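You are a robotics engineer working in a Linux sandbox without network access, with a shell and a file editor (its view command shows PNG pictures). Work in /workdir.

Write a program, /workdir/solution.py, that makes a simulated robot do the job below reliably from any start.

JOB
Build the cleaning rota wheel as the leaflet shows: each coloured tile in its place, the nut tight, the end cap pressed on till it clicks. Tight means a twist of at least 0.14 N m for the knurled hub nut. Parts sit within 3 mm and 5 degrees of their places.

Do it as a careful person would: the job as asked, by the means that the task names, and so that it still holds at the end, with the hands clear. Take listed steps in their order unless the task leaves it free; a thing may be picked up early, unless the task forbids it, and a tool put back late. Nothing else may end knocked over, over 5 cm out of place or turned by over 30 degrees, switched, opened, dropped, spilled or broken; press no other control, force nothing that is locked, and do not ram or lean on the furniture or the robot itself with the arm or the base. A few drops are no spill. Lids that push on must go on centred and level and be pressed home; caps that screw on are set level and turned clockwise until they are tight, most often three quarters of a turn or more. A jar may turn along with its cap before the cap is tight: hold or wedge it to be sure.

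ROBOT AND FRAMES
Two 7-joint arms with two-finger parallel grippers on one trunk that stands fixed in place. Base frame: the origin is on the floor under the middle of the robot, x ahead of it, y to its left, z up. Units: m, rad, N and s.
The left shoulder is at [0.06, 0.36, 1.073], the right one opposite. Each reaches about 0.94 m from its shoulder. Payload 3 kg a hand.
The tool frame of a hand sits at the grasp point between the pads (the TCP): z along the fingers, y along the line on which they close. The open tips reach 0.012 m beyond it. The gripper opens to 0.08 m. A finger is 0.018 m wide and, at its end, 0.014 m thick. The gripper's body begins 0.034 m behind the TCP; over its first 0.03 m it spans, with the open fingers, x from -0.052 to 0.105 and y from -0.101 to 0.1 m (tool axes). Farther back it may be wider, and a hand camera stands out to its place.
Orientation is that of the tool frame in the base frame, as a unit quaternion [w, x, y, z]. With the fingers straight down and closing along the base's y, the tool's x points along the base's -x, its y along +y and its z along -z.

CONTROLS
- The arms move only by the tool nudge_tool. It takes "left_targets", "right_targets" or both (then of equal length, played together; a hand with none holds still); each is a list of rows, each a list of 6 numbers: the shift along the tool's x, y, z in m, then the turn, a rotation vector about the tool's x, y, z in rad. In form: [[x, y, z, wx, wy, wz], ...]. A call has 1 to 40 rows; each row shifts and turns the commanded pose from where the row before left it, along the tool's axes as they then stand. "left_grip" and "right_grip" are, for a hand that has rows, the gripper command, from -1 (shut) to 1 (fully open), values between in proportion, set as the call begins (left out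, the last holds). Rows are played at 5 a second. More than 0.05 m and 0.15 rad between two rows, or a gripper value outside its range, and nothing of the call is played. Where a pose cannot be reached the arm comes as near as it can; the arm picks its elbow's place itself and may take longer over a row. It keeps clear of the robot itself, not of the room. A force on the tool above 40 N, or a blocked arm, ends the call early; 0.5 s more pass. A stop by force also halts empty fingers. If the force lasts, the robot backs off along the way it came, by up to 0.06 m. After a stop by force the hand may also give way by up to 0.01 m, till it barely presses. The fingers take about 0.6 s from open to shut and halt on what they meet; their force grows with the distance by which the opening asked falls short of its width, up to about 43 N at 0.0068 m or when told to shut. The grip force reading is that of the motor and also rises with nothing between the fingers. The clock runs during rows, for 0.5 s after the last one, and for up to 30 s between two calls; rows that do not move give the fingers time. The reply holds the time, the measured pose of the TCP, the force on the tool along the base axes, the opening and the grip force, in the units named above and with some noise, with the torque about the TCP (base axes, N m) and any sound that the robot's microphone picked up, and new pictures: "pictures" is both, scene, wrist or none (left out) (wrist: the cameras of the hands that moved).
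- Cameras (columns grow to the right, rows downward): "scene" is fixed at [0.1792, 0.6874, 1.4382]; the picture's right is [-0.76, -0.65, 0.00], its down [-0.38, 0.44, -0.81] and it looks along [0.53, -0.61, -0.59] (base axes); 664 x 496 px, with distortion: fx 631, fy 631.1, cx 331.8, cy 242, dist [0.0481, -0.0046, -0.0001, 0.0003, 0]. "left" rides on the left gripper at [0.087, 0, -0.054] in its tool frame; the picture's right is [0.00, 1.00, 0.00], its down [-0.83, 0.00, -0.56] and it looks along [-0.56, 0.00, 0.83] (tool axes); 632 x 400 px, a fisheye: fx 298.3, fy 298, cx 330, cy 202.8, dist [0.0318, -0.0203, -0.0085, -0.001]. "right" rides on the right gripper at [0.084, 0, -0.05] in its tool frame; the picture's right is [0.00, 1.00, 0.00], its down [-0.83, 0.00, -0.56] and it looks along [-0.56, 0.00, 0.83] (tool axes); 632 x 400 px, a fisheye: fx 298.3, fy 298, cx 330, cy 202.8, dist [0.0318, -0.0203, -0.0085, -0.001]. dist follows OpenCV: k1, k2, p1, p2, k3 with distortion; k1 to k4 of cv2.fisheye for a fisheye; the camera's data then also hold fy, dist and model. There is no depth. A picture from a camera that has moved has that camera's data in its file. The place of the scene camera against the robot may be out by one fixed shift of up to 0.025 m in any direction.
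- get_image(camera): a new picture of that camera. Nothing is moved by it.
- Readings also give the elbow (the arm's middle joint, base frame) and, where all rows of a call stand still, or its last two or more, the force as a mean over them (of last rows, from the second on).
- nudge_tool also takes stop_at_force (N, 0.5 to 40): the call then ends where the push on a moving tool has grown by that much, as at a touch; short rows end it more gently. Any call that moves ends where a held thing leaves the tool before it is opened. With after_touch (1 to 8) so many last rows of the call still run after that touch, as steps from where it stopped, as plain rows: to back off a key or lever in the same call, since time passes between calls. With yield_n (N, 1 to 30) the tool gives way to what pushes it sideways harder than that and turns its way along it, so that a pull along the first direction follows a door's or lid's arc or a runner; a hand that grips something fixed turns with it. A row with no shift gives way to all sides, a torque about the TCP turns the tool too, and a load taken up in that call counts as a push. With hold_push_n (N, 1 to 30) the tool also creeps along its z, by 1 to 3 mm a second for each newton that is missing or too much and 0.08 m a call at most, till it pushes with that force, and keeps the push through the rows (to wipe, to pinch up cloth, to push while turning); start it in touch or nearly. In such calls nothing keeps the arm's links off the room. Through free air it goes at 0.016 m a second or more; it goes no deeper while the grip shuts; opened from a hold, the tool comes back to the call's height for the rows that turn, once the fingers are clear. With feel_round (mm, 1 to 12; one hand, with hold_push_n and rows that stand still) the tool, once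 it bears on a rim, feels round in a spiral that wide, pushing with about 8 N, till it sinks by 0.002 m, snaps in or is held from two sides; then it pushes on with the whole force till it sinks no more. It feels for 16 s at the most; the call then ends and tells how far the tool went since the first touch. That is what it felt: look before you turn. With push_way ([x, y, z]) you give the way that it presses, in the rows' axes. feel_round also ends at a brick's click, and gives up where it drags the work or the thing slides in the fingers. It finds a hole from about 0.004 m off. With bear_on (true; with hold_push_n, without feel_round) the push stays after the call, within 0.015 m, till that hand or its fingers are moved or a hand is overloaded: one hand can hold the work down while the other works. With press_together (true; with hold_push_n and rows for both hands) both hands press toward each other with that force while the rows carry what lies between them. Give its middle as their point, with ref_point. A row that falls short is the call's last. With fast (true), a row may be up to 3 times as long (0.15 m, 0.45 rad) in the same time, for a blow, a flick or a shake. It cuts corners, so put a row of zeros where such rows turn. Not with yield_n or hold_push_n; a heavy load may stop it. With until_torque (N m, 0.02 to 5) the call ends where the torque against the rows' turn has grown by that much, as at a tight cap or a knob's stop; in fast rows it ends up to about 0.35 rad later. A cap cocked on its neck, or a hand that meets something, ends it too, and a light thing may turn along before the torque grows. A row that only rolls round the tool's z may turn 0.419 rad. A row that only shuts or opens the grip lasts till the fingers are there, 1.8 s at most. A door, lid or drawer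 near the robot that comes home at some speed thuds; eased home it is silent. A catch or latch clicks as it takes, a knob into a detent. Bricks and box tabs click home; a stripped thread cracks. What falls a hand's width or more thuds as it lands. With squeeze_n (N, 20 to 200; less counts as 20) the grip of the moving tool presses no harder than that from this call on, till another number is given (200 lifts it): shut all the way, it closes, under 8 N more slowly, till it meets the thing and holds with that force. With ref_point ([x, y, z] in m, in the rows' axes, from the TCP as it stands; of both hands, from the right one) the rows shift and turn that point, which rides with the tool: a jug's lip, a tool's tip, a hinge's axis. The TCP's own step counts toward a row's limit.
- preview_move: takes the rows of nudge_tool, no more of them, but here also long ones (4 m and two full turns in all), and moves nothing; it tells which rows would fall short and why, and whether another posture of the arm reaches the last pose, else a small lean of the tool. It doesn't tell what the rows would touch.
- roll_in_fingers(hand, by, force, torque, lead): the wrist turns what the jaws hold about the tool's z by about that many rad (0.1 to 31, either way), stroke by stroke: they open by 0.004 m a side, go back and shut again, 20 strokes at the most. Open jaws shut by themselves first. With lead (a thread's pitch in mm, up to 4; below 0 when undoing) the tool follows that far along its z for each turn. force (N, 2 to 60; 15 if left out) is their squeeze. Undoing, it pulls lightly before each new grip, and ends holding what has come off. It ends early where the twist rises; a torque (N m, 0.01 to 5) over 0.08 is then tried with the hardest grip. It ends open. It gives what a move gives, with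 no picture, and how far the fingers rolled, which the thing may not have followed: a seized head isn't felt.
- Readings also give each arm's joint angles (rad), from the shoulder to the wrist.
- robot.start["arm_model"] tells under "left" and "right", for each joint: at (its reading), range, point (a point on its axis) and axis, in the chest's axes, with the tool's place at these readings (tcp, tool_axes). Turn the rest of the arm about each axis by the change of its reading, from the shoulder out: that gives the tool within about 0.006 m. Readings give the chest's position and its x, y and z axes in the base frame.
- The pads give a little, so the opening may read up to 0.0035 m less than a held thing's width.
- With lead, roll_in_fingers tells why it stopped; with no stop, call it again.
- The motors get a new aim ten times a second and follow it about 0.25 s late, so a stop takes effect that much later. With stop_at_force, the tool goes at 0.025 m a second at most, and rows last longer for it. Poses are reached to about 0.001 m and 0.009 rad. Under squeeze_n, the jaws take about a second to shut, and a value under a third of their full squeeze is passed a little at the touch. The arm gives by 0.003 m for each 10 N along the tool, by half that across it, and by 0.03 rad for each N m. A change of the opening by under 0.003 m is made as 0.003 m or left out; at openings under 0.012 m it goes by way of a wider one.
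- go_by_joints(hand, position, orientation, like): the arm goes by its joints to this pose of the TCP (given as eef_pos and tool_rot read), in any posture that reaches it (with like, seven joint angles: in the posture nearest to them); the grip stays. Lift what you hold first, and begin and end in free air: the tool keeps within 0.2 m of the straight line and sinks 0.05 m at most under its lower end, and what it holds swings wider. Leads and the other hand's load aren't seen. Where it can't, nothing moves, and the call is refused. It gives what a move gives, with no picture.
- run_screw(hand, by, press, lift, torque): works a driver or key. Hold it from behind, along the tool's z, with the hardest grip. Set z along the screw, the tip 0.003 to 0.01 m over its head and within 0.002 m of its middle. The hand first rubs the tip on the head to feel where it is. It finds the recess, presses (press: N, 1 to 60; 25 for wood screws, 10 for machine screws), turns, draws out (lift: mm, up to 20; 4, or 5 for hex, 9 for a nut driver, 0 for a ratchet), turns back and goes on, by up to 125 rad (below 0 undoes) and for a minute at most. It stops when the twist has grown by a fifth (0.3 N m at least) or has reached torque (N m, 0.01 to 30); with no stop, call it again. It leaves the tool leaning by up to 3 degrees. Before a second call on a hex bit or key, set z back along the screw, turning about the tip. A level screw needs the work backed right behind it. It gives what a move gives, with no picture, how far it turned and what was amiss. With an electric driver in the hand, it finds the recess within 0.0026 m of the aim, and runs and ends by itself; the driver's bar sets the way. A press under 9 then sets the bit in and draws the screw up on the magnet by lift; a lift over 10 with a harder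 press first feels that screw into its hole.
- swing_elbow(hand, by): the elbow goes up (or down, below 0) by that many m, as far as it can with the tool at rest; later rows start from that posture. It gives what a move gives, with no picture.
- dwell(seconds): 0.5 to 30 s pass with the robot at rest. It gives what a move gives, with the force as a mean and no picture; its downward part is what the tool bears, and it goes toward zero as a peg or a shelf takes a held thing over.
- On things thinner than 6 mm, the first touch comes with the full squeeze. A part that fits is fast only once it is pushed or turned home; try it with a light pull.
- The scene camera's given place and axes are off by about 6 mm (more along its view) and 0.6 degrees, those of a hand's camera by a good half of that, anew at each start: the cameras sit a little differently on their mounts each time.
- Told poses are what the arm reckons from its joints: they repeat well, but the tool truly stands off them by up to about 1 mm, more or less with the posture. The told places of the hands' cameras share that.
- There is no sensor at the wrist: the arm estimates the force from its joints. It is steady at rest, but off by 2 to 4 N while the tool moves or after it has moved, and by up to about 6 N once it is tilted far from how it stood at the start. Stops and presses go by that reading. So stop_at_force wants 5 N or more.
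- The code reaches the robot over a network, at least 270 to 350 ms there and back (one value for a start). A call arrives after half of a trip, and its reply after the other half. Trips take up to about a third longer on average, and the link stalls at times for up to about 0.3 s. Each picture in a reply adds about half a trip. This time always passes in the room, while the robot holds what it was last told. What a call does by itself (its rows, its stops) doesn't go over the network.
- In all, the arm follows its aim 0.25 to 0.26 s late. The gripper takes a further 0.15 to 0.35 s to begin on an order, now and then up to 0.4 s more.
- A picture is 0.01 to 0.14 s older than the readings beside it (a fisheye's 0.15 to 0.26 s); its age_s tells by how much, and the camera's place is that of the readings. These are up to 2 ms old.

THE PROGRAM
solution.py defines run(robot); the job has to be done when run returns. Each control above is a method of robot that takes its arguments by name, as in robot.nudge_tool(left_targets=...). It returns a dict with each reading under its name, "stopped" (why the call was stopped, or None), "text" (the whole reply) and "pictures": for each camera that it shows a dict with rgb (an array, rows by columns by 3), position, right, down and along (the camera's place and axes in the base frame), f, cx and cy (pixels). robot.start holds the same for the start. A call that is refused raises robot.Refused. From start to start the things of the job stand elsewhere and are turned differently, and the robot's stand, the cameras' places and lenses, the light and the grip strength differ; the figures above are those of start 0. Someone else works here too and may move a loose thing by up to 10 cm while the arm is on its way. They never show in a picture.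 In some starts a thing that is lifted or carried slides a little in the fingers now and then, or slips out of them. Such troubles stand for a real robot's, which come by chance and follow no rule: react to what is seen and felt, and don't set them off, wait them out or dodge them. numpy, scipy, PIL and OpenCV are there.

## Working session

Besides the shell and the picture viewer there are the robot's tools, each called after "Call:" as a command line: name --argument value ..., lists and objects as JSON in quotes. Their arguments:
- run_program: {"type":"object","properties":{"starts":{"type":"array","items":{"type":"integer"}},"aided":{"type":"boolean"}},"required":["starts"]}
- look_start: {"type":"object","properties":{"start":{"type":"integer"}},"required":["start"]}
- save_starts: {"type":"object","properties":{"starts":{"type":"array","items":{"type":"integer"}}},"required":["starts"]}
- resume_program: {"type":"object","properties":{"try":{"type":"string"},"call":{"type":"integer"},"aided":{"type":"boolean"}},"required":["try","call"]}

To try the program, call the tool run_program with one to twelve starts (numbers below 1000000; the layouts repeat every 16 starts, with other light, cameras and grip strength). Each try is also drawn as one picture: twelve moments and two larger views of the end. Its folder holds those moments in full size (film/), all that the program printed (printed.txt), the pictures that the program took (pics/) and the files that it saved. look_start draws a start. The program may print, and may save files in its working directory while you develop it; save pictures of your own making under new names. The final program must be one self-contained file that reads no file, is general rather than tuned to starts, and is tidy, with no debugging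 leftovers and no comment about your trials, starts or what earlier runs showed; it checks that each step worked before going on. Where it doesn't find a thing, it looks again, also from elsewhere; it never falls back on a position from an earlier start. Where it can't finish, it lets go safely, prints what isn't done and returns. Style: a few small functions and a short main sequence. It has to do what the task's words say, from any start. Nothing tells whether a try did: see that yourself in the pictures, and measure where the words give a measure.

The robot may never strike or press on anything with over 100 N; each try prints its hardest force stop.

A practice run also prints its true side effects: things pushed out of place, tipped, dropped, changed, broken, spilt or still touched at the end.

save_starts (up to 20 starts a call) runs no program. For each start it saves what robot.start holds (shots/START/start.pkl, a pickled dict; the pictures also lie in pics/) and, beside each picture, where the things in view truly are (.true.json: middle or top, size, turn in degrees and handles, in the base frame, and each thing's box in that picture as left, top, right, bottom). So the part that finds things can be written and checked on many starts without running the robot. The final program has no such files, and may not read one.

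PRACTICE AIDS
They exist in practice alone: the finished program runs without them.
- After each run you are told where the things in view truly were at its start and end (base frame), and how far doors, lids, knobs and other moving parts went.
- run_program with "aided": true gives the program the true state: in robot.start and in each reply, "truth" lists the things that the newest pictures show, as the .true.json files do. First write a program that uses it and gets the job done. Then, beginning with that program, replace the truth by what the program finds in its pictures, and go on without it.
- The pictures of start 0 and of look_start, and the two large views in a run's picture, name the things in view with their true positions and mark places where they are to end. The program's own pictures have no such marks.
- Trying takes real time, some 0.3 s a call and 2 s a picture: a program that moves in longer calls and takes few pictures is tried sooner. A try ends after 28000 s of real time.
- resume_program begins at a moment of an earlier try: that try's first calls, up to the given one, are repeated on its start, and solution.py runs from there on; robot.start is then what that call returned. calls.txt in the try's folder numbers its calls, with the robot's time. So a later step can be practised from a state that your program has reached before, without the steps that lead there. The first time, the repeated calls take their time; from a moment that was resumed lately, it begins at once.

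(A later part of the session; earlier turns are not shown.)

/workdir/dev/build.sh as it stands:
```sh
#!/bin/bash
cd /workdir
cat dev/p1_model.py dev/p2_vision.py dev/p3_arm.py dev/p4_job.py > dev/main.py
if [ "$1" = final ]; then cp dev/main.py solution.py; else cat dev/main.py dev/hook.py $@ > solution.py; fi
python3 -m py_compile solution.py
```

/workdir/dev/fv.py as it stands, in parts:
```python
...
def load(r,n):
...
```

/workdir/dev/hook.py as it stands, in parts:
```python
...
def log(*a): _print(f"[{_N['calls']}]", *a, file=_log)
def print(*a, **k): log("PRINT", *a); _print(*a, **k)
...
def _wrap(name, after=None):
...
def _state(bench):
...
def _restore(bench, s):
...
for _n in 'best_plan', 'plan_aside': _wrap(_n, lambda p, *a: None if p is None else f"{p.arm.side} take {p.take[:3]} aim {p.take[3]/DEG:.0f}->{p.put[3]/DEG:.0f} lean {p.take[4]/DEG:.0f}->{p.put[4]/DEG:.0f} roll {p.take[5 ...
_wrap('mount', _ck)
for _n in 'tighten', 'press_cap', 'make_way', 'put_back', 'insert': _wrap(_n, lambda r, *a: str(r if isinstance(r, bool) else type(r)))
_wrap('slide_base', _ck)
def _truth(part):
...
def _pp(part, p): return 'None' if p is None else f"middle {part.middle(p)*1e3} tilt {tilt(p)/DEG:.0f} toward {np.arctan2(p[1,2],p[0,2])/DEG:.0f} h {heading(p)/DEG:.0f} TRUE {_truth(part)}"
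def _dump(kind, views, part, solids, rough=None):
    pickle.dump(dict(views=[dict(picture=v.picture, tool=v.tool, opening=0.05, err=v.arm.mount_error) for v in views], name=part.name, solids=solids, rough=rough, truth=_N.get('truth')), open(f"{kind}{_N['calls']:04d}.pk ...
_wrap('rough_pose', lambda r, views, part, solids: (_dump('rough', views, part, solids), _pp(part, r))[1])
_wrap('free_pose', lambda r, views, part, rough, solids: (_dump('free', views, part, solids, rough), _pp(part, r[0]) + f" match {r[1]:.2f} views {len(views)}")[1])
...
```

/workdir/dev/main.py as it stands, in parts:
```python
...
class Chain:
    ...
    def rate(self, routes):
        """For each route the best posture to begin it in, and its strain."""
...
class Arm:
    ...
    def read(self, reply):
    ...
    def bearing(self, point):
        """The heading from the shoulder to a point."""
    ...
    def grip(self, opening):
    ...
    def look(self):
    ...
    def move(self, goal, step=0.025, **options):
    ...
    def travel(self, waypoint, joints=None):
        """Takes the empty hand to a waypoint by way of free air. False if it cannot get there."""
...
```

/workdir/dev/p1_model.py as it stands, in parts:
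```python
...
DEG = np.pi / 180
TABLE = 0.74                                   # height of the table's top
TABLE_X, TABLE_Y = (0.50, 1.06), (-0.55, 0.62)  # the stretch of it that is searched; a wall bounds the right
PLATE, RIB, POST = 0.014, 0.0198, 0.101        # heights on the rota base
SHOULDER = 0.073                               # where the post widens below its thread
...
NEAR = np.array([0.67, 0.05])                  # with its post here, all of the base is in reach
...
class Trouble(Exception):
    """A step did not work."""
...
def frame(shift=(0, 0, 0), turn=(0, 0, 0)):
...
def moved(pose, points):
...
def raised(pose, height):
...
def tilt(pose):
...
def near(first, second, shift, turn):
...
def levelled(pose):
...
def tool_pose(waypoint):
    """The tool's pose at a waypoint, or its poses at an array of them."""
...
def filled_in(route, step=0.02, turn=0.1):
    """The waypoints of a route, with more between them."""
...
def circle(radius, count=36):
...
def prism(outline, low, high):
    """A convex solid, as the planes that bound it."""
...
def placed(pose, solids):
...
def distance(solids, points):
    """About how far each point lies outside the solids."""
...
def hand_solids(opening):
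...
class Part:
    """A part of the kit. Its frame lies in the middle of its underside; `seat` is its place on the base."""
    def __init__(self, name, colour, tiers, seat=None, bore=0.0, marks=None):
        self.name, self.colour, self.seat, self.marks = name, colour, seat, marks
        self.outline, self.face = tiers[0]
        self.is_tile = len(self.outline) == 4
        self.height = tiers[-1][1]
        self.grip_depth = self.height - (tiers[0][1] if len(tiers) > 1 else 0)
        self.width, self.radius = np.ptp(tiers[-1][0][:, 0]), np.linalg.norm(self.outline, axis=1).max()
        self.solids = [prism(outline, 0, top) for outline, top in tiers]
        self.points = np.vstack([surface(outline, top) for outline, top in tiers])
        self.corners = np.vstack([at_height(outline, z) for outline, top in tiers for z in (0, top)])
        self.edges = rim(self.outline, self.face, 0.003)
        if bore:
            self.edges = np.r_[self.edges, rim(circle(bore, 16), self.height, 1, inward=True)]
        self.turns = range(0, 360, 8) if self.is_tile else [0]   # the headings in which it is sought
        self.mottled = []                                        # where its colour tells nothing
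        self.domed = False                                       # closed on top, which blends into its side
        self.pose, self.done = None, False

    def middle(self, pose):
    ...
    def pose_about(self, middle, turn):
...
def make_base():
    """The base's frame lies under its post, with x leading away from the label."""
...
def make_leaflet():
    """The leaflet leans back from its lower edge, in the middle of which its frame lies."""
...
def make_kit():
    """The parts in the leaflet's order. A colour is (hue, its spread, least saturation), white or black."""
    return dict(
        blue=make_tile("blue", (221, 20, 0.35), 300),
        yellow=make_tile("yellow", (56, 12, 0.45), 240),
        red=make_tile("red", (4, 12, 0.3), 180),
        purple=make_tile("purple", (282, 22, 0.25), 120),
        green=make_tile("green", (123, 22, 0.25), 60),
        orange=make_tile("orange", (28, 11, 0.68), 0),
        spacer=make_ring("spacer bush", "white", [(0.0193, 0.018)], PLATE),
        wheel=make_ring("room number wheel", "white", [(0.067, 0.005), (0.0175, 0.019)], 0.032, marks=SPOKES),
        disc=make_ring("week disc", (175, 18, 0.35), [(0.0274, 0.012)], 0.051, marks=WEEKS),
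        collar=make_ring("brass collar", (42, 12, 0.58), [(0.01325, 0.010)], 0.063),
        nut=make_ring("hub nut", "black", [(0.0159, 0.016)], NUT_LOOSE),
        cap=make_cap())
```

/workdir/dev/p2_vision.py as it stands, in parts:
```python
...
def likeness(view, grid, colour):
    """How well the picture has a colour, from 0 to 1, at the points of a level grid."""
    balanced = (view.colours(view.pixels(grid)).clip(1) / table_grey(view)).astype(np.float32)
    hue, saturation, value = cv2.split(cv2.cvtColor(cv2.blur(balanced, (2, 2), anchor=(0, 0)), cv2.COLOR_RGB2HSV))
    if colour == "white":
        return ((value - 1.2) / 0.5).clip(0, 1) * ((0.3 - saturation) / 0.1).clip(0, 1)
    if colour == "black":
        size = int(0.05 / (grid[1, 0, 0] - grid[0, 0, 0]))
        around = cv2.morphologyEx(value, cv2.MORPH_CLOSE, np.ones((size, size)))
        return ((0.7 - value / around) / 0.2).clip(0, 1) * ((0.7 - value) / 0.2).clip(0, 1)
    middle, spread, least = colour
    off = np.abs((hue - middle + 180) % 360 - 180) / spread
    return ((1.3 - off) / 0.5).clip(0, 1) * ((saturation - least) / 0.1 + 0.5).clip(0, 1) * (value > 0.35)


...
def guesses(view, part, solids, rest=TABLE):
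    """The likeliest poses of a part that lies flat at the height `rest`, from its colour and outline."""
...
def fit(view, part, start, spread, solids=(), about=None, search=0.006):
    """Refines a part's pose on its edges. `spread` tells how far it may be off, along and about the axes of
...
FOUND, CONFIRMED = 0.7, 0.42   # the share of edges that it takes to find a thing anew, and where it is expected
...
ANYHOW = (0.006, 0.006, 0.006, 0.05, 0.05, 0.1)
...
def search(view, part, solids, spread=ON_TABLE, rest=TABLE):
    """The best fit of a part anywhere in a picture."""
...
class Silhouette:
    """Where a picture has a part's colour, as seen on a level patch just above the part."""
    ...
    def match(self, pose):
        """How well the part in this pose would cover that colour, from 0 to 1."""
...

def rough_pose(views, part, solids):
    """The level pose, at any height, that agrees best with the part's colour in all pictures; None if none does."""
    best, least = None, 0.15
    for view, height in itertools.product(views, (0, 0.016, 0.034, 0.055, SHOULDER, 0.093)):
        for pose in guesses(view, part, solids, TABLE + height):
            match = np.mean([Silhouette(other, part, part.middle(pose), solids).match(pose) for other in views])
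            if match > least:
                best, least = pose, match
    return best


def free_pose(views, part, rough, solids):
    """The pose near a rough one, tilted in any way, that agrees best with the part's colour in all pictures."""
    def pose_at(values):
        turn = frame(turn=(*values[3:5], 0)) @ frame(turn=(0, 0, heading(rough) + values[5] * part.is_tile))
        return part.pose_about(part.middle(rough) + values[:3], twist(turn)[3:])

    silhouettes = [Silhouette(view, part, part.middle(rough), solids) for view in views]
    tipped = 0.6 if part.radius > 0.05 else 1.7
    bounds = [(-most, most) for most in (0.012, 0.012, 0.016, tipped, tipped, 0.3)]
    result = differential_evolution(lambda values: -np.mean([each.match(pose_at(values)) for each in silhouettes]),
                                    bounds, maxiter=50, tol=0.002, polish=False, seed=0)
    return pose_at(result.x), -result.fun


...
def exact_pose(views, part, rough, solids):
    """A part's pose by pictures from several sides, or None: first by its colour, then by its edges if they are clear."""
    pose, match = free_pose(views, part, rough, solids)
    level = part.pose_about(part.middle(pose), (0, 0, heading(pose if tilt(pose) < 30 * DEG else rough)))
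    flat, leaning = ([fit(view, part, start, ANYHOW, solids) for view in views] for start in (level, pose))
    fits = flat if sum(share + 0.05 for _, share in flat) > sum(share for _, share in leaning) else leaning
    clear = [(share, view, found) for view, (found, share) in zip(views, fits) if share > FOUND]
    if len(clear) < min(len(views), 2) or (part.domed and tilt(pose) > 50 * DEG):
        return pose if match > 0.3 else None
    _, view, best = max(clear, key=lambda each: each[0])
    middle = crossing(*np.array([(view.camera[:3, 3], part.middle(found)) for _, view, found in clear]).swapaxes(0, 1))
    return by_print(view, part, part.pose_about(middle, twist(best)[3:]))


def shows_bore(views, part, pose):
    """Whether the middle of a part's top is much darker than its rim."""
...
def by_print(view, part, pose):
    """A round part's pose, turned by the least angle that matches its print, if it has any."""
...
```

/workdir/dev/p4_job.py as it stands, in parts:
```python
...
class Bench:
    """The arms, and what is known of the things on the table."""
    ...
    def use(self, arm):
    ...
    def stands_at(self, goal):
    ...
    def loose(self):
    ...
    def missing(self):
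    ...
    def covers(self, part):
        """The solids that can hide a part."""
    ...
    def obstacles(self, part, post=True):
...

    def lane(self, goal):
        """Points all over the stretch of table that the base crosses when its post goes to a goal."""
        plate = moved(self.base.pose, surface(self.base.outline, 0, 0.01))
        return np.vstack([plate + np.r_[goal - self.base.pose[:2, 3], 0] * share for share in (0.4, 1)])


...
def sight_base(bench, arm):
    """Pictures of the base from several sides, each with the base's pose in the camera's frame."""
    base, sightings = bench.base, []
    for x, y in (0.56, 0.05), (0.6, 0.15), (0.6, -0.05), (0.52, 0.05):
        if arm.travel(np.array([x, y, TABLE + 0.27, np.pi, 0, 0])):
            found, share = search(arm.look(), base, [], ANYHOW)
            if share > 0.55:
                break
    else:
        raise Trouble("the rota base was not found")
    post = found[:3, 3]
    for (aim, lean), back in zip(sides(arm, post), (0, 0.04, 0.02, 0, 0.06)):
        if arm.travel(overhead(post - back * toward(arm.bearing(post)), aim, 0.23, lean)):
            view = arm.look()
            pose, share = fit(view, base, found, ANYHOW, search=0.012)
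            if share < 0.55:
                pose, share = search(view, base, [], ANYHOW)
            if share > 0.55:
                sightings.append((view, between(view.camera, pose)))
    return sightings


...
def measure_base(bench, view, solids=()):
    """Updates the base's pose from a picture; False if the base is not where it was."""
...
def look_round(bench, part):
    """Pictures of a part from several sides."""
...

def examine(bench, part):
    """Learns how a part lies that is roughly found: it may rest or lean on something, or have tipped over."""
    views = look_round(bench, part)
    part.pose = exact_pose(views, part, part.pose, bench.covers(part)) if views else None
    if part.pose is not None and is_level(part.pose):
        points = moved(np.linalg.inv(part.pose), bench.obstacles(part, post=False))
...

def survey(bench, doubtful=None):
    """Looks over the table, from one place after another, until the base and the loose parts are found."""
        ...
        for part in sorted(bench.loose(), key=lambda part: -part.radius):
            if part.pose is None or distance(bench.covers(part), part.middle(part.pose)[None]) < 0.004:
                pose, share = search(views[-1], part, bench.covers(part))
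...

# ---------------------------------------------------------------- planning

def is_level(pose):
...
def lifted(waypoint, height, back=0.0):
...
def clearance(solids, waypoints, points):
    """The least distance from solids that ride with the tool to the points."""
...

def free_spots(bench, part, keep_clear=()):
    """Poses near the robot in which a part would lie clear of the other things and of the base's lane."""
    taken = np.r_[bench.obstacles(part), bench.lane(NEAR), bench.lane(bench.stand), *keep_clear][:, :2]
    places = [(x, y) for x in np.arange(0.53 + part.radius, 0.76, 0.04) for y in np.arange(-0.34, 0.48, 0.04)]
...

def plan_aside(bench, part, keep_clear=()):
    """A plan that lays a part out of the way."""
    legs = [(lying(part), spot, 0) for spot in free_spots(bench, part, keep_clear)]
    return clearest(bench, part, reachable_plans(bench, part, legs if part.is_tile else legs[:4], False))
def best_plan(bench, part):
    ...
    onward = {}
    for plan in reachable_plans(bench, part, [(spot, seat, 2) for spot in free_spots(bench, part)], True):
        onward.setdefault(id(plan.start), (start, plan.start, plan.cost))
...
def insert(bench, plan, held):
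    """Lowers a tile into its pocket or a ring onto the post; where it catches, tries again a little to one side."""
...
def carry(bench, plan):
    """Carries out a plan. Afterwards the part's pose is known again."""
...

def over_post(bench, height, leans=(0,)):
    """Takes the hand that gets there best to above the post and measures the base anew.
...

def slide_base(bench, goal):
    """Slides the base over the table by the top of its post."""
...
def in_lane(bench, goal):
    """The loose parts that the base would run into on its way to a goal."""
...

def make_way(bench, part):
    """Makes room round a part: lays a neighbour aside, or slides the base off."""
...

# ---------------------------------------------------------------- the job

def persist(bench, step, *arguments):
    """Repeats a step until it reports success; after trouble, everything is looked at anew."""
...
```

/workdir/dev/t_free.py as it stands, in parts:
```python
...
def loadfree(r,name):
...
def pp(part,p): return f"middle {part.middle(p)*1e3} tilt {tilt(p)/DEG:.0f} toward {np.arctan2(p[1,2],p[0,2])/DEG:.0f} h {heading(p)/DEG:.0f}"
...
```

View /workdir/runs/023_start1/film.png

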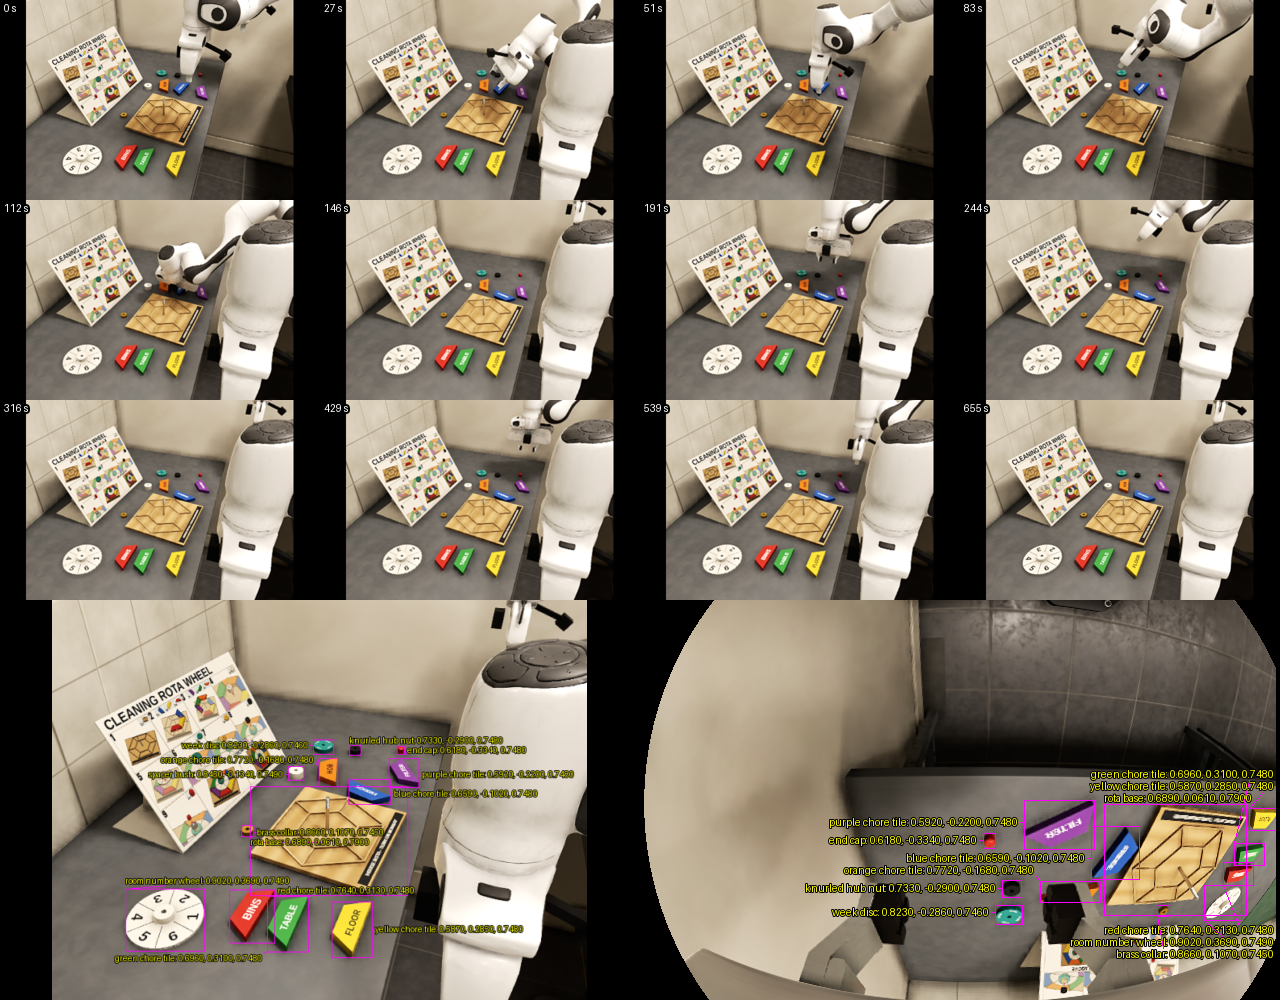

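```bash
cd /workdir; cat dev/t_exact.py; cat dev/t_free.py; ls runs/023_start3/*.pkl | grep -v state | tr '\n' ' '; ls runs/023_start2/*.pkl | grep -v state| tr '\n' ' '; grep -h "held thing left" runs/0*/log.txt | cut -c1-160
python3 - <<'E'
import pickle,cv2,numpy as np
a=pickle.load(open('runs/023_start3/rough0623.pkl','rb')); b=pickle.load(open('runs/023_start2/free0605.pkl','rb'))
ims=[v['picture']['rgb'] for v in a['views'][:4]]+[v['picture']['rgb'] for v in b['views'][:2]]
cv2.imwrite('/tmp/v.png',np.vstack([np.hstack(ims[i:i+2]) for i in (0,2,4)])[...,::-1])
E
```

```text
import sys; sys.path.insert(0,'/workdir/dev')
from t_free import *
import os
for f in sum([sorted(glob.glob(f'/workdir/runs/{int(r):03d}_*/free*.pkl'))[:6] for r in sys.argv[1:]],[]):
    r=f.split('/')[-2].replace('_start',':'); d,views,part=loadfree(r,os.path.basename(f)[:-4])
    w={"hub nut":"nut"}.get(part.name,part.name.split()[0])
    p=exact_pose(views,part,d['rough'],d['solids'])
    print(r,os.path.basename(f),part.name,[(t['centre'],t['tilt'],t['yaw']) for t in d['truth'] or [] if w in t['name']],None if p is None else (pp(part,p), part.domed and shows_bore(views,part,p)))
"""python3 dev/t_free.py RUN:START free0030 : redo free_pose and draw"""
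import sys; sys.path.insert(0,'/workdir/dev')
from fv import *
def loadfree(r,name):
    d=pickle.load(open(f'{rundir(r)}/{name}.pkl','rb'))
    views=[View(v['picture'],types.SimpleNamespace(pose=v['tool'],opening=v['opening'],mount_error=v['err'])) for v in d['views']]
    return d,views,PARTS[d['name']]
def crop(view,part,poses,S=3,R=70):
    c=view.pixels(part.middle(poses[0])[None])[0].astype(int)
    im=cv2.resize(view.rgb.clip(0,255).astype(np.uint8),None,fx=S,fy=S,interpolation=cv2.INTER_CUBIC)
    for pose,col in zip(poses,[(0,255,255),(255,0,255),(0,255,0)]):
        e=part.contour(between(pose,view.camera)[:3,3])
        for p in view.pixels(moved(pose,e[:,:3])): cv2.circle(im,(int(round((p[0]+.5)*S-.5)),int(round((p[1]+.5)*S-.5))),1,col,-1)
    im=cv2.copyMakeBorder(im,R*S*2,R*S*2,R*S*2,R*S*2,cv2.BORDER_CONSTANT)
    return im[(c[1]+R)*S:(c[1]+3*R)*S,(c[0]+R)*S:(c[0]+3*R)*S]
def pp(part,p): return f"middle {part.middle(p)*1e3} tilt {tilt(p)/DEG:.0f} toward {np.arctan2(p[1,2],p[0,2])/DEG:.0f} h {heading(p)/DEG:.0f}"
if __name__=='__main__':
    d,views,part=loadfree(sys.argv[1],sys.argv[2])
    w={"hub nut":"nut"}.get(part.name,part.name.split()[0])
    print([(t['centre'],t['tilt'],t['yaw']) for t in d['truth'] or [] if w in t['name']])
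    t=time.time(); pose,m=free_pose(views,part,d['rough'],d['solids']); print('rough',pp(part,d['rough'])); print(pp(part,pose),m,time.time()-t)
    R=70 if part.radius>0.03 else 35; S=3 if part.radius>0.03 else 6
    ims=[crop(v,part,[d['rough'],pose],S,R) for v in views]
    sil=[Silhouette(v,part,part.middle(d['rough']),d['solids']) for v in views]
    row2=[cv2.resize(np.dstack([s.alike*255,s.drawn(moved(pose,part.corners))*200,~s.shown*120]).astype(np.uint8),(420,420),interpolation=cv2.INTER_NEAREST) for s in sil]
    cv2.imwrite('/tmp/v.png',np.vstack([np.hstack(ims),np.hstack(row2)])[...,::-1])
runs/023_start3/free0089.pkl runs/023_start3/free0139.pkl runs/023_start3/free0168.pkl runs/023_start3/free0227.pkl runs/023_start3/free0384.pkl runs/023_start3/free0452.pkl runs/023_start3/free0483.pkl runs/023_start3/free0541.pkl runs/023_start3/free0573.pkl runs/023_start3/free0639.pkl runs/023_start3/free0673.pkl runs/023_start3/free0707.pkl runs/023_start3/free0741.pkl runs/023_start3/free0775.pkl runs/023_start3/free0809.pkl runs/023_start3/free0843.pkl runs/023_start3/rough0368.pkl runs/023_start3/rough0437.pkl runs/023_start3/rough0623.pkl runs/023_start3/rough0657.pkl runs/023_start3/rough0691.pkl runs/023_start3/rough0725.pkl runs/023_start3/rough0759.pkl runs/023_start3/rough0793.pkl runs/023_start3/rough0827.pkl runs/023_start2/free0125.pkl runs/023_start2/free0158.pkl runs/023_start2/free0195.pkl runs/023_start2/free0299.pkl runs/023_start2/free0325.pkl runs/023_start2/free0358.pkl runs/023_start2/free0380.pkl runs/023_start2/free0402.pkl runs/023_start2/free0435.pkl runs/023_start2/free0503.pkl runs/023_start2/free0535.pkl runs/023_start2/free0605.pkl runs/023_start2/free0635.pkl runs/023_start2/free0672.pkl runs/023_start2/free0710.pkl runs/023_start2/free0748.pkl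 runs/023_start2/free0786.pkl runs/023_start2/free0824.pkl runs/023_start2/free0862.pkl runs/023_start2/rough0109.pkl [97]   . nudge l 27  t=232.9 [0.6921, 0.3702, 0.8028] F [1.6, -1.4, 1.5] op 0.0  stopped in row 7 (left hand): the held thing left the tool; the commanded pose 
[85]   . nudge l 28  t=189.1 [0.7022, 0.3892, 0.8034] F [0.1, 1.1, -0.4] op 0.0  stopped in row 6 (left hand): the held thing left the tool; the commanded pose 
[118]   . nudge l 28  t=255.3 [0.5845, -0.0687, 0.8014] F [-1.0, 1.7, 2.2] op 0.0  stopped in row 4 (left hand): the held thing left the tool; the commanded pos
[178]   . nudge l 30  t=432.0 [0.6821, 0.2384, 0.8025] F [-0.2, 1.9, 0.0] op 0.0059  stopped in row 12 (left hand): the held thing left the tool; the commanded 
[55]   . nudge r 32  t=127.5 [0.7385, -0.0664, 0.8053] F [0.7, 0.0, 0.2] op 0.0292  stopped in row 28 (right hand): the held thing left the tool; the commanded 
[343]   . nudge r 23  t=809.8 [0.6772, -0.0594, 0.8166] F [-1.5, 0.0, -1.2] op 0.0  stopped in row 15 (right hand): the held thing left the tool; the commanded 
[300]   . nudge r 23  t=623.1 [0.6879, -0.1843, 0.7976] F [1.2, -0.7, 0.3] op 0.0  stopped in row 9 (right hand): the held thing left the tool; the commanded po
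[89]   . nudge l 18  t=181.8 [0.6337, 0.3306, 0.8018] F [0.6, 0.9, 2.0] op 0.0  stopped in row 7 (left hand): the held thing left the tool; the commanded pose i
[167]   . nudge r 27  t=391.4 [0.6688, -0.1973, 0.803] F [-1.1, 0.8, 1.4] op 0.0124  stopped in row 9 (right hand): the held thing left the tool; the commanded 
```

View /tmp/v.png

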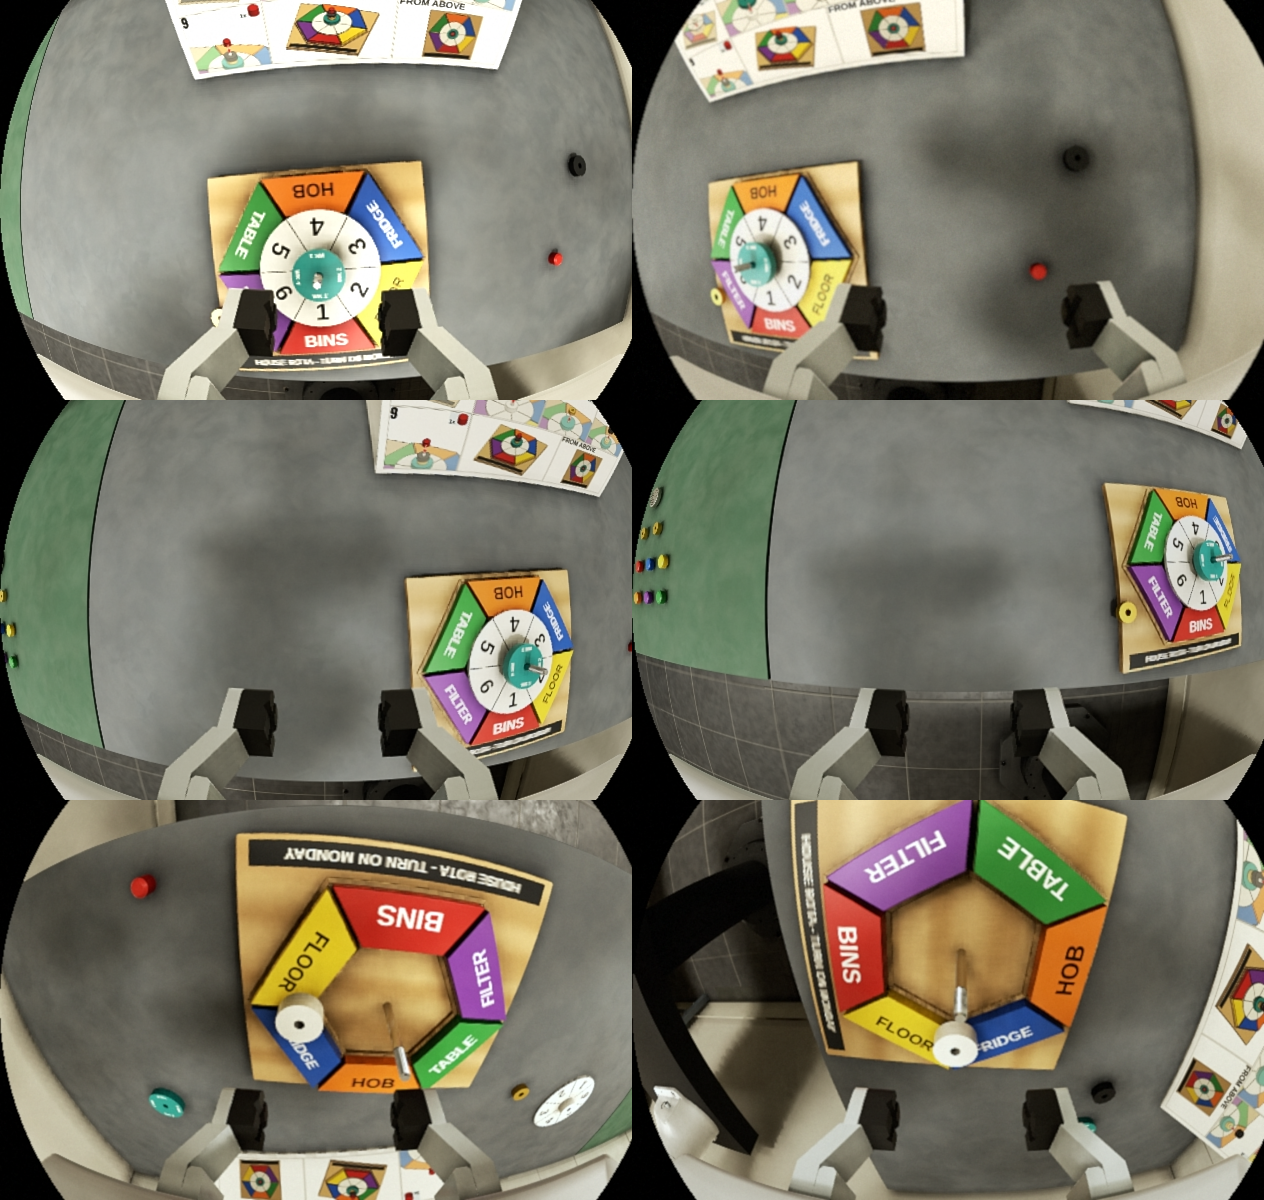

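```bash
cd /workdir; mkdir -p dev/old/w5a; cp dev/p*.py dev/hook.py dev/old/w5a/; python3 - <<'E'
def sub(f,a,b):
    s=open(f).read(); assert s.count(a)==1,(f,a,s.count(a)); open(f,'w').write(s.replace(a,b))
def cut(f,a,b,new):
    s=open(f).read(); i=s.index(a); j=s.index(b,i); open(f,'w').write(s[:i]+new+s[j:])
M,V,J='dev/p1_model.py','dev/p2_vision.py','dev/p4_job.py'
sub(M,"self.name, self.colour, self.seat, self.marks = name, colour, seat, marks","self.name, self.colour, self.seat, self.bore, self.marks = name, colour, seat, bore, marks")
sub(V,'''    if colour == "black":
        size = int(0.05 / (grid[1, 0, 0] - grid[0, 0, 0]))
        around = cv2.morphologyEx(value, cv2.MORPH_CLOSE, np.ones((size, size)))
        return ((0.7 - value / around) / 0.2).clip(0, 1) * ((0.7 - value) / 0.2).clip(0, 1)
''','''    if colour in ("black", "hole"):
        size = int((0.05 if colour == "black" else 0.014) / (grid[1, 0, 0] - grid[0, 0, 0]))
        darker = ((0.7 - value / cv2.morphologyEx(value, cv2.MORPH_CLOSE, np.ones((size, size)))) / 0.2).clip(0, 1)
        return darker * ((0.7 - value) / 0.2).clip(0, 1) if colour == "black" else darker
''')
cut(V,"def rough_pose(","def free_pose(",'''def sightings(views, part, solids):
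    """Level poses, at the heights of the things it can lie on, where pictures have a part's colour or its bore."""
    for view, height in itertools.product(views, TABLE + np.array([0, 0.015, 0.033, 0.057, SHOULDER, 0.093])):
        yield from guesses(view, part, solids, height)
        if part.bore:
            bore = Part("bore", "hole", [(circle(part.bore), 0.001)])
            yield from (raised(pose, -part.height) for pose in guesses(view, bore, solids, height + part.height))


def evidence(views, part, pose, solids):
    """How well the part's colour and edges in all pictures bear out a pose, from 0 to 2."""
    return np.mean([Silhouette(view, part, part.middle(pose), solids).match(pose)
                    + fit(view, part, pose, ANYHOW, solids)[1] ** 2 for view in views])


''')
cut(V,"    flat, leaning = (","    clear = [",'''    options = [[fit(view, part, start, ANYHOW, solids) for view in views] for start in (rough, level, pose)]
    fits = options[np.argmax([np.mean([share for _, share in fits]) for fits in options] + np.array([0.05, 0.05, 0]))]
''')
sub(J,'''    def lane(self, goal):''','''    def ground(self, part, pose, scale, post=False):
        """The height of what lies under a part's outline, drawn to a scale."""
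        points = self.obstacles(part, post)
        under = distance(placed(levelled(pose), [prism(part.outline * scale, -1, 1)]), points) < 0
        return points[under, 2].max(initial=TABLE)

    def could_rest(self, part, pose):
        """Whether a pose is neither sunk into something nor in the air."""
        low, high = self.ground(part, pose, 0.4), self.ground(part, pose, 1 + 0.008 / part.radius, post=True)
        return low - 0.008 < pose[2, 3] < high + 0.008

    def lane(self, goal):''')
cut(J,"def examine(","def survey(",'''def rough_pose(bench, views, part):
    """The level pose, on top of anything, that the pictures bear out best; None if none will do."""
    solids, poses = bench.covers(part), []
    for pose in sightings(views, part, solids):
        if not any(near(pose, other, 0.004, 0.1) for other in poses) and bench.could_rest(part, pose):
            poses.append(pose)
    scores = [evidence(views, part, pose, solids) for pose in poses]
    return poses[np.argmax(scores)] if max(scores, default=0) > 0.15 else None


def examine(bench, part):
    """Learns how a part lies that is roughly found: it may rest or lean on something, or have tipped over."""
    views = look_round(bench, part)
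    part.pose = exact_pose(views, part, part.pose, bench.covers(part)) if views else None
    if part.pose is not None and is_level(part.pose):
        gap = part.pose[2, 3] - bench.ground(part, part.pose, 0.9)
        part.pose = raised(part.pose, -gap if abs(gap) < 0.004 else 0)
    if part.pose is not None and part.domed and tilt(part.pose) < 50 * DEG and shows_bore(views, part, part.pose):
        part.pose = part.pose_about(part.middle(part.pose), (3.1, 0, 0))


''')
cut(J,"            if part.pose is None or distance(bench.covers(part), part.middle","# ---------------------------------------------------------------- planning",'''            if part.pose is None or not bench.could_rest(part, part.pose):
                pose, share = search(views[-1], part, bench.covers(part))
                part.pose = by_print(views[-1], part, pose) if share > FOUND and bench.could_rest(part, pose) else None
        if base_found and not bench.missing():
            break
    for part in bench.loose():
        if part.pose is None or part is doubtful:
            part.pose = rough_pose(bench, views, part) if part.pose is None else part.pose
            if part.pose is not None:
                examine(bench, part)


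''')
s=open(J).read().replace("sightings","seen_from").replace("in seen_from(views","in sightings(views"); open(J,'w').write(s)
sub(J,"seen_from(views","sightings(views") if "seen_from(views" in open(J).read() else None
s=open(J).read().replace("seen_from","sightings").replace("in sightings(views, part, solids)","in candidates(views, part, solids)"); open(J,'w').write(s)
sub(V,"def sightings(views","def candidates(views")
H='dev/hook.py'
sub(H,"_wrap('rough_pose', lambda r, views, part, solids: (_dump('rough', views, part, solids), _pp(part, r))[1])","_wrap('rough_pose', lambda r, b, views, part: (_dump('rough', views, part, b.covers(part), state=_state(b)), _pp(part, r))[1])")
sub(H,"def _dump(kind, views, part, solids, rough=None):","def _dump(kind, views, part, solids, rough=None, state=None):")
sub(H,"rough=rough, truth","rough=rough, state=state, truth")
E
dev/build.sh
cat > dev/t_rough.py <<'E'
"""python3 dev/t_rough.py RUNS : redo rough_pose on the dumps"""
import sys,os; sys.path.insert(0,'/workdir/dev')
from t_free import *
def mkbench(s):
    b=Bench.__new__(Bench); b.base,b.leaflet,b.kit=make_base(),make_leaflet(),make_kit()
    b.base.pose,b.leaflet.pose,b.stand=s['base'],s['leaflet'],s['stand']
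    for k,(p,d) in s['kit'].items(): b.kit[k].pose,b.kit[k].done=p,d
    return b
if __name__=='__main__':
  for f in sum([sorted(glob.glob(f'/workdir/runs/{int(r):03d}_*/rough*.pkl')) for r in sys.argv[1:]],[]):
    r=f.split('/')[-2].replace('_start',':'); n=int(f[-8:-4])
    d,views,part=loadfree(r,os.path.basename(f)[:-4])
    if part.name=='brass collar' and n>660 and r=='023:3': continue
    s=d.get('state')
    if s is None:
        ns=sorted(int(x.split('state')[-1][:-4]) for x in glob.glob(os.path.dirname(f)+'/state*.pkl'))
        s=pickle.load(open(os.path.dirname(f)+f'/state{[x for x in ns if x>=n][0]}.pkl','rb'))
    b=mkbench(s); part=[p for p in b.kit.values() if p.name==part.name][0]; part.done=False
    w={"hub nut":"nut"}.get(part.name,part.name.split()[0])
    t=time.time(); p=rough_pose(b,views,part)
    print(r,n,part.name,len(views),[(t['centre'],t['tilt'],t['yaw']) for t in d['truth'] or [] if w in t['name']],None if p is None else (pp(part,p),round(evidence(views,part,p,b.covers(part)),2)),f'{time.time()-t:.0f}s',flush=True)
E
python3 dev/t_rough.py 23 19 17 18 21
```

```text
023:2 109 yellow tile 7 [([0.564, 0.079, 0.763], 10, -40.0)] ('middle [558.  80. 763.] tilt 0 toward 0 h -128', np.float64(1.28)) 44s
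023:3 368 spacer bush 7 [([0.6, 0.054, 0.779], 0, -106.0)] ('middle [600.  52. 782.] tilt 0 toward 0 h 0', np.float64(1.47)) 21s
023:3 437 room number wheel 7 [([0.586, 0.128, 0.778], 13, -86.0)] ('middle [588.  130.  782.5] tilt 0 toward 0 h 0', np.float64(0.92)) 21s
023:3 623 brass collar 7 [([0.604, 0.172, 0.759], 180, -148.0)] ('middle [604. 172. 760.] tilt 0 toward 0 h 0', np.float64(0.69)) 19s
023:3 657 brass collar 7 [([0.604, 0.172, 0.759], 180, -148.0)] ('middle [608. 174. 760.] tilt 0 toward 0 h 0', np.float64(0.7)) 20s
019:7 130 end cap 7 [([0.708, 0.003, 0.785], 0, 19.0)] ('middle [708.     6.   780.75] tilt 0 toward 0 h 0', np.float64(1.09)) 8s
019:7 178 end cap 7 [([0.723, 0.043, 0.785], 0, 19.0)] ('middle [722.    44.   780.75] tilt 0 toward 0 h 0', np.float64(1.08)) 8s
019:7 228 end cap 7 [([0.74, 0.083, 0.785], 0, 20.0)] ('middle [740.    88.   780.75] tilt 0 toward 0 h 0', np.float64(1.27)) 8s
019:7 260 end cap 7 [([0.74, 0.083, 0.785], 0, 20.0)] ('middle [740.    88.   780.75] tilt 0 toward 0 h 0', np.float64(1.29)) 8s
019:7 292 end cap 7 [([0.74, 0.083, 0.785], 0, 20.0)] ('middle [740.    88.   780.75] tilt 0 toward 0 h 0', np.float64(1.32)) 8s
019:7 324 end cap 7 [([0.74, 0.083, 0.785], 0, 20.0)] ('middle [742.    88.   780.75] tilt 0 toward 0 h 0', np.float64(1.28)) 8s
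019:7 356 end cap 7 [([0.74, 0.083, 0.785], 0, 20.0)] ('middle [740.    84.   780.75] tilt 0 toward 0 h 0', np.float64(1.29)) 8s
019:7 388 end cap 7 [([0.74, 0.083, 0.785], 0, 20.0)] ('middle [738.    86.   780.75] tilt 0 toward 0 h 0', np.float64(1.28)) 8s
018:7 19 hub nut 7 [([0.691, -0.103, 0.755], 49, -113.0)] ('middle [ 694. -104.  748.] tilt 0 toward 0 h 0', np.float64(0.81)) 19s
```

```bash
cd /workdir; python3 - <<'E'
def sub(f,a,b):
    s=open(f).read(); assert s.count(a)==1,(f,a,s.count(a)); open(f,'w').write(s.replace(a,b))
def cut(f,a,b,new):
    s=open(f).read(); i=s.index(a); j=s.index(b,i); open(f,'w').write(s[:i]+new+s[j:])
M,V,J='dev/p1_model.py','dev/p2_vision.py','dev/p4_job.py'
cut(J,"def over_post(","def slide_base(",'''def approach(bench, options):
    """Takes a hand to above the start of the easiest of the options (arm, route). Returns that option."""
    rated = []
    for arm in bench.arms:
        routes = [route for owner, route in options if owner is arm]
        joints, strains = arm.chain.rate([[lifted(route[0], 0.09), *route] for route in routes])
        rated += [(strain + 3 * route[0][4] + arm.parked, arm, route, posture)
                  for route, posture, strain in zip(routes, joints, strains) if np.isfinite(strain)]
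    for _, arm, route, posture in sorted(rated, key=lambda option: option[0])[:3]:
        if bench.use(arm).travel(lifted(route[0], 0.03), posture):
            return arm, route
    raise Trouble("no hand can get there")


def over_post(bench, height, leans=(0,)):
    """Takes a hand to above the post and measures the base anew. Returns the arm and its waypoint at that height."""
    post = bench.base.pose[:3, 3]
    arm, (end,) = approach(bench, [(arm, [np.r_[post[:2], TABLE + height, arm.bearing(post) + aim * DEG, lean * DEG, 0]])
                                   for arm in bench.arms for lean in leans
                                   for aim in ((-15, 15) if lean else (135, 180, 225))])
    arm.grip(0.046)
    if not measure_base(bench, arm.look()):
        raise Trouble("the base is not where it was")
    return arm, np.r_[bench.base.pose[:2, 3], end[2:]]


''')
cut(J,"def make_way(","# ---------------------------------------------------------------- the job",'''def way_out(bench, part):
    """The shift that gives a part most room without driving it against anything."""
    points, middle = bench.obstacles(part), part.middle(part.pose)
    points = points[points[:, 2] > moved(part.pose, part.corners)[:, 2].min() + 0.003]
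    outline = moved(part.pose, part.corners)[:, :2]
    footprint, options = [prism(outline, 0, 2)], []
    for way in map(toward, np.arange(0, 360, 15) * DEG):
        least = min(distance(footprint, points).min(), 0.004) - 0.001
        for length in np.arange(0.01, 0.13, 0.01):
            room, (x, y, _) = distance(footprint, points - length * way).min(), middle + length * way
            if room < least or x < TABLE_X[0] + part.radius + 0.02 or not -0.38 < y < 0.5:
                break
            options.append((min(room, 0.035) - 0.1 * length - 0.1 * max(x - 0.7, 0), length * way))
    if not options:
        raise Trouble(f"the {part.name} is hemmed in")
    return max(options, key=lambda option: option[0])[1]


def drag(bench, part):
    """Drags a part that no hand can grip out into the open, with the shut fingertips pressed on its top."""
    shift, points, options = np.r_[way_out(bench, part), 0, 0, 0], bench.obstacles(part), []
    for arm, aim, lean in itertools.product(bench.arms, np.arange(0, 360, 30) * DEG, (0, 20 * DEG, 35 * DEG)):
        touch = lifted(np.r_[part.middle(part.pose), aim, lean, 0], part.height / 2 + 0.014)
        if clearance(hand_solids(0), filled_in([lifted(touch, 0.04), touch, touch + shift]), points) > 0.001:
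            options.append((arm, [touch, touch + shift]))
    arm, (touch, _) = approach(bench, options)
    arm.grip(0)
    if arm.move(tool_pose(lifted(touch, -0.012)), 0.003, stop_at_force=6):
        arm.move(frame(shift[:3]) @ arm.pose, 0.003, hold_push_n=6, push_way=(-arm.pose[2, :3]).tolist())
    arm.move(raised(arm.pose, 0.03))


def set_aside(bench, part):
    """Lays a part flat on a free spot, or brings it to where a hand can do so."""
    plan, bench.handled = plan_aside(bench, part), part
    if plan:
        return carry(bench, plan)
    rides = part.pose[2, 3] > TABLE + PLATE - 0.002
    if rides and not bench.stands_at(NEAR) and set(in_lane(bench, NEAR)) <= {part}:
        slide_base(bench, NEAR)
    else:
        drag(bench, part)
    survey(bench, part)


''')
sub(J,'''def free_spots(bench, part, keep_clear=()):''','''def free_spots(bench, part):''')
sub(J,"bench.lane(bench.stand), *keep_clear][:, :2]","bench.lane(bench.stand)][:, :2]")
sub(J,"def plan_aside(bench, part, keep_clear=()):","def plan_aside(bench, part):")
sub(J,"free_spots(bench, part, keep_clear)]","free_spots(bench, part)]")
sub('dev/hook.py',"'make_way', ","'drag', ")
sub('dev/hook.py',"_wrap('mount', _ck)","_wrap('mount', _ck)\n_wrap('way_out', lambda r, *a: str(r * 1e3))")
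E
cat > /tmp/x.py <<'E'
def assemble(bench):
    _restore(bench, pickle.load(open('/workdir/runs/023_start1/state%d.pkl' % _CK, 'rb')))
    survey(bench, bench.kit['blue'])
    persist(bench, mount, bench.kit['blue'])
E
grep -n "SLIP\|checkpoint" runs/023_start1/log.txt | cut -c1-60,380-420 | head; ls runs/023_start1/state*; grep -n "_restore" -r dev/*.py | head; sed -n 1,5p runs/023_start1/calls.txt; grep -n "SLIP" runs/023_start[1234]/log.txt | cut -c1-150
```

```text
70:[47] < survey {'blue': [687.0, -172.0], 'yellow': [588.0,8.0
82:[55] === SLIP blue tile 20 42
86:[59] === SLIPPED TO [([0.659, -0.102, 0.748], 0, -19.0)]
146:[87] < survey {'blue': [660.0, -101.0], 'yellow': [588.0 10.8
169:[100] < mount checkpoint 100 cpu 2.8
239:[130] < survey {'blue': [659.0, -101.0], 'yellow': [588.pu 11.4
305:[156] < survey {'blue': [660.0, -101.0], 'yellow': [588.pu 11.3
375:[186] < survey {'blue': [659.0, -101.0], 'yellow': [588.pu 12.1
442:[212] < survey {'blue': [660.0, -101.0], 'yellow': [588.pu 11.1
508:[238] < survey {'blue': [660.0, -101.0], 'yellow': [588.pu 11.0
runs/023_start1/state100.pkl
runs/023_start1/state130.pkl
runs/023_start1/state156.pkl
runs/023_start1/state186.pkl
runs/023_start1/state212.pkl
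runs/023_start1/state238.pkl
runs/023_start1/state268.pkl
runs/023_start1/state47.pkl
runs/023_start1/state87.pkl
dev/hook.py:52:def _restore(bench, s):
1 2.8 s go_by_joints
2 5.8 s go_by_joints
3 7.7 s nudge_tool
4 10.0 s go_by_joints
5 11.1 s nudge_tool
runs/023_start1/log.txt:82:[55] === SLIP blue tile 20 42
runs/023_start1/log.txt:86:[59] === SLIPPED TO [([0.659, -0.102, 0.748], 0, -19.0)]
runs/023_start2/log.txt:129:[85] === SLIP yellow tile 47 65
runs/023_start2/log.txt:133:[89] === SLIPPED TO [([0.564, 0.079, 0.763], 10, -40.0)]
runs/023_start2/log.txt:427:[267] === SLIP green tile 23 42
runs/023_start2/log.txt:431:[271] === SLIPPED TO [([0.669, 0.21, 0.748], 0, 178.0)]
runs/023_start2/log.txt:822:[473] === SLIP orange tile 17 31
runs/023_start2/log.txt:826:[477] === SLIPPED TO [([0.735, -0.138, 0.76], 12, 83.0)]
runs/023_start2/log.txt:960:[561] === SLIP spacer bush 30 57
runs/023_start2/log.txt:964:[565] === SLIPPED TO [([0.668, -0.066, 0.779], 0, -112.0)]
runs/023_start3/log.txt:180:[111] === SLIP yellow tile 50 65
runs/023_start3/log.txt:184:[115] === SLIPPED TO [([0.569, 0.026, 0.761], 13, -34.0)]
runs/023_start3/log.txt:314:[193] === SLIP red tile 18 40
runs/023_start3/log.txt:318:[197] === SLIPPED TO [([0.683, 0.207, 0.766], 2, -87.0)]
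runs/023_start3/log.txt:549:[344] === SLIP spacer bush 52 62
runs/023_start3/log.txt:553:[348] === SLIPPED TO [([0.6, 0.054, 0.779], 0, -106.0)]
runs/023_start3/log.txt:668:[414] === SLIP room number wheel 50 65
runs/023_start3/log.txt:672:[418] === SLIPPED TO [([0.586, 0.128, 0.778], 13, -86.0)]
runs/023_start3/log.txt:803:[509] === SLIP week disc 31 53
runs/023_start3/log.txt:807:[513] === SLIPPED TO [([0.669, -0.1, 0.754], 18, -83.0)]
runs/023_start3/log.txt:939:[599] === SLIP brass collar 35 52
runs/023_start3/log.txt:943:[603] === SLIPPED TO [([0.604, 0.172, 0.759], 180, -148.0)]
runs/023_start4/log.txt:131:[91] === SLIP yellow tile 50 63
runs/023_start4/log.txt:135:[95] === SLIPPED TO [([0.604, 0.036, 0.761], 13, -31.0)]
runs/023_start4/log.txt:268:[175] === SLIP red tile 21 39
runs/023_start4/log.txt:272:[179] === SLIPPED TO [([0.692, 0.202, 0.759], 11, -98.0)]
runs/023_start4/log.txt:423:[274] === SLIP purple tile 22 42
runs/023_start4/log.txt:427:[278] === SLIPPED TO [([0.594, 0.002, 0.759], 11, -162.0)]
runs/023_start4/log.txt:562:[360] === SLIP green tile 25 45
runs/023_start4/log.txt:566:[364] === SLIPPED TO [([0.7, 0.213, 0.748], 0, -174.0)]
```

```bash
cd /workdir; python3 - <<'E'
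import pickle
s=pickle.load(open('runs/023_start1/state47.pkl','rb'))
import base64
open('/tmp/x.py','w').write(f'''
import base64
def assemble(bench):
    _restore(bench, pickle.loads(base64.b64decode({base64.b64encode(pickle.dumps(s))!r})))
    for a in bench.arms: a.parked = False
    survey(bench, bench.kit['blue'])
    persist(bench, mount, bench.kit['blue'])
    for name in 'collar', 'wheel', 'cap':
        part = bench.kit[name]; log('=== DRAG', name, _truth(part))
        try: drag(bench, part)
        except Trouble as t: log(t)
        survey(bench); log('=== DRAGGED', name, _truth(part))
''')
E
dev/build.sh /tmp/x.py
```

```text
(no output)
```

Call:
resume_program --try "023_start1" --call 61 --aided true

```text
start 1: the program ran to its end; ended at 570 s after 156 calls; force stops 0; side effects: none; picture: runs/024_start1/film.png
truly, at the start (base frame, m): rota base middle [0.689, 0.061, 0.79], turned -96.0 degrees; red chore tile middle [0.764, 0.313, 0.748], turned -93.0 degrees; yellow chore tile middle [0.587, 0.285, 0.748], turned -92.0 degrees; blue chore tile middle [0.687, -0.173, 0.748], turned -102.0 degrees; orange chore tile middle [0.772, -0.168, 0.748], turned -75.0 degrees; green chore tile middle [0.696, 0.31, 0.748], turned -89.0 degrees; purple chore tile middle [0.582, -0.167, 0.748], turned -71.0 degrees; spacer bush middle [0.845, -0.134, 0.749], turned -98.0 degrees; room number wheel middle [0.902, 0.369, 0.749], turned -72.0 degrees; week disc middle [0.823, -0.286, 0.746], turned -108.0 degrees; brass collar middle [0.866, 0.107, 0.745], turned -105.0 degrees; knurled hub nut middle [0.733, -0.29, 0.748], turned -117.0 degrees; end cap middle [0.618, -0.334, 0.748], turned -109.0 degrees
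truly, at the end (base frame, m): rota base middle [0.689, 0.061, 0.79], turned -96.0 degrees; red chore tile middle [0.764, 0.313, 0.748], turned -93.0 degrees; yellow chore tile middle [0.587, 0.285, 0.748], turned -92.0 degrees; blue chore tile middle [0.735, -0.015, 0.762], turned 24.0 degrees; orange chore tile middle [0.772, -0.168, 0.748], turned -75.0 degrees; green chore tile middle [0.696, 0.31, 0.748], turned -89.0 degrees; purple chore tile middle [0.582, -0.167, 0.748], turned -71.0 degrees; spacer bush middle [0.845, -0.134, 0.749], turned -98.0 degrees; room number wheel middle [0.894, 0.368, 0.749], turned -72.0 degrees; week disc middle [0.823, -0.286, 0.746], turned -108.0 degrees; brass collar middle [0.87, 0.098, 0.745], turned -105.0 degrees; knurled hub nut middle [0.733, -0.29, 0.748], turned -117.0 degrees; end cap middle [0.629, -0.334, 0.748], turned -109.0 degrees
the blue tile slipped out on its way; looking again
```

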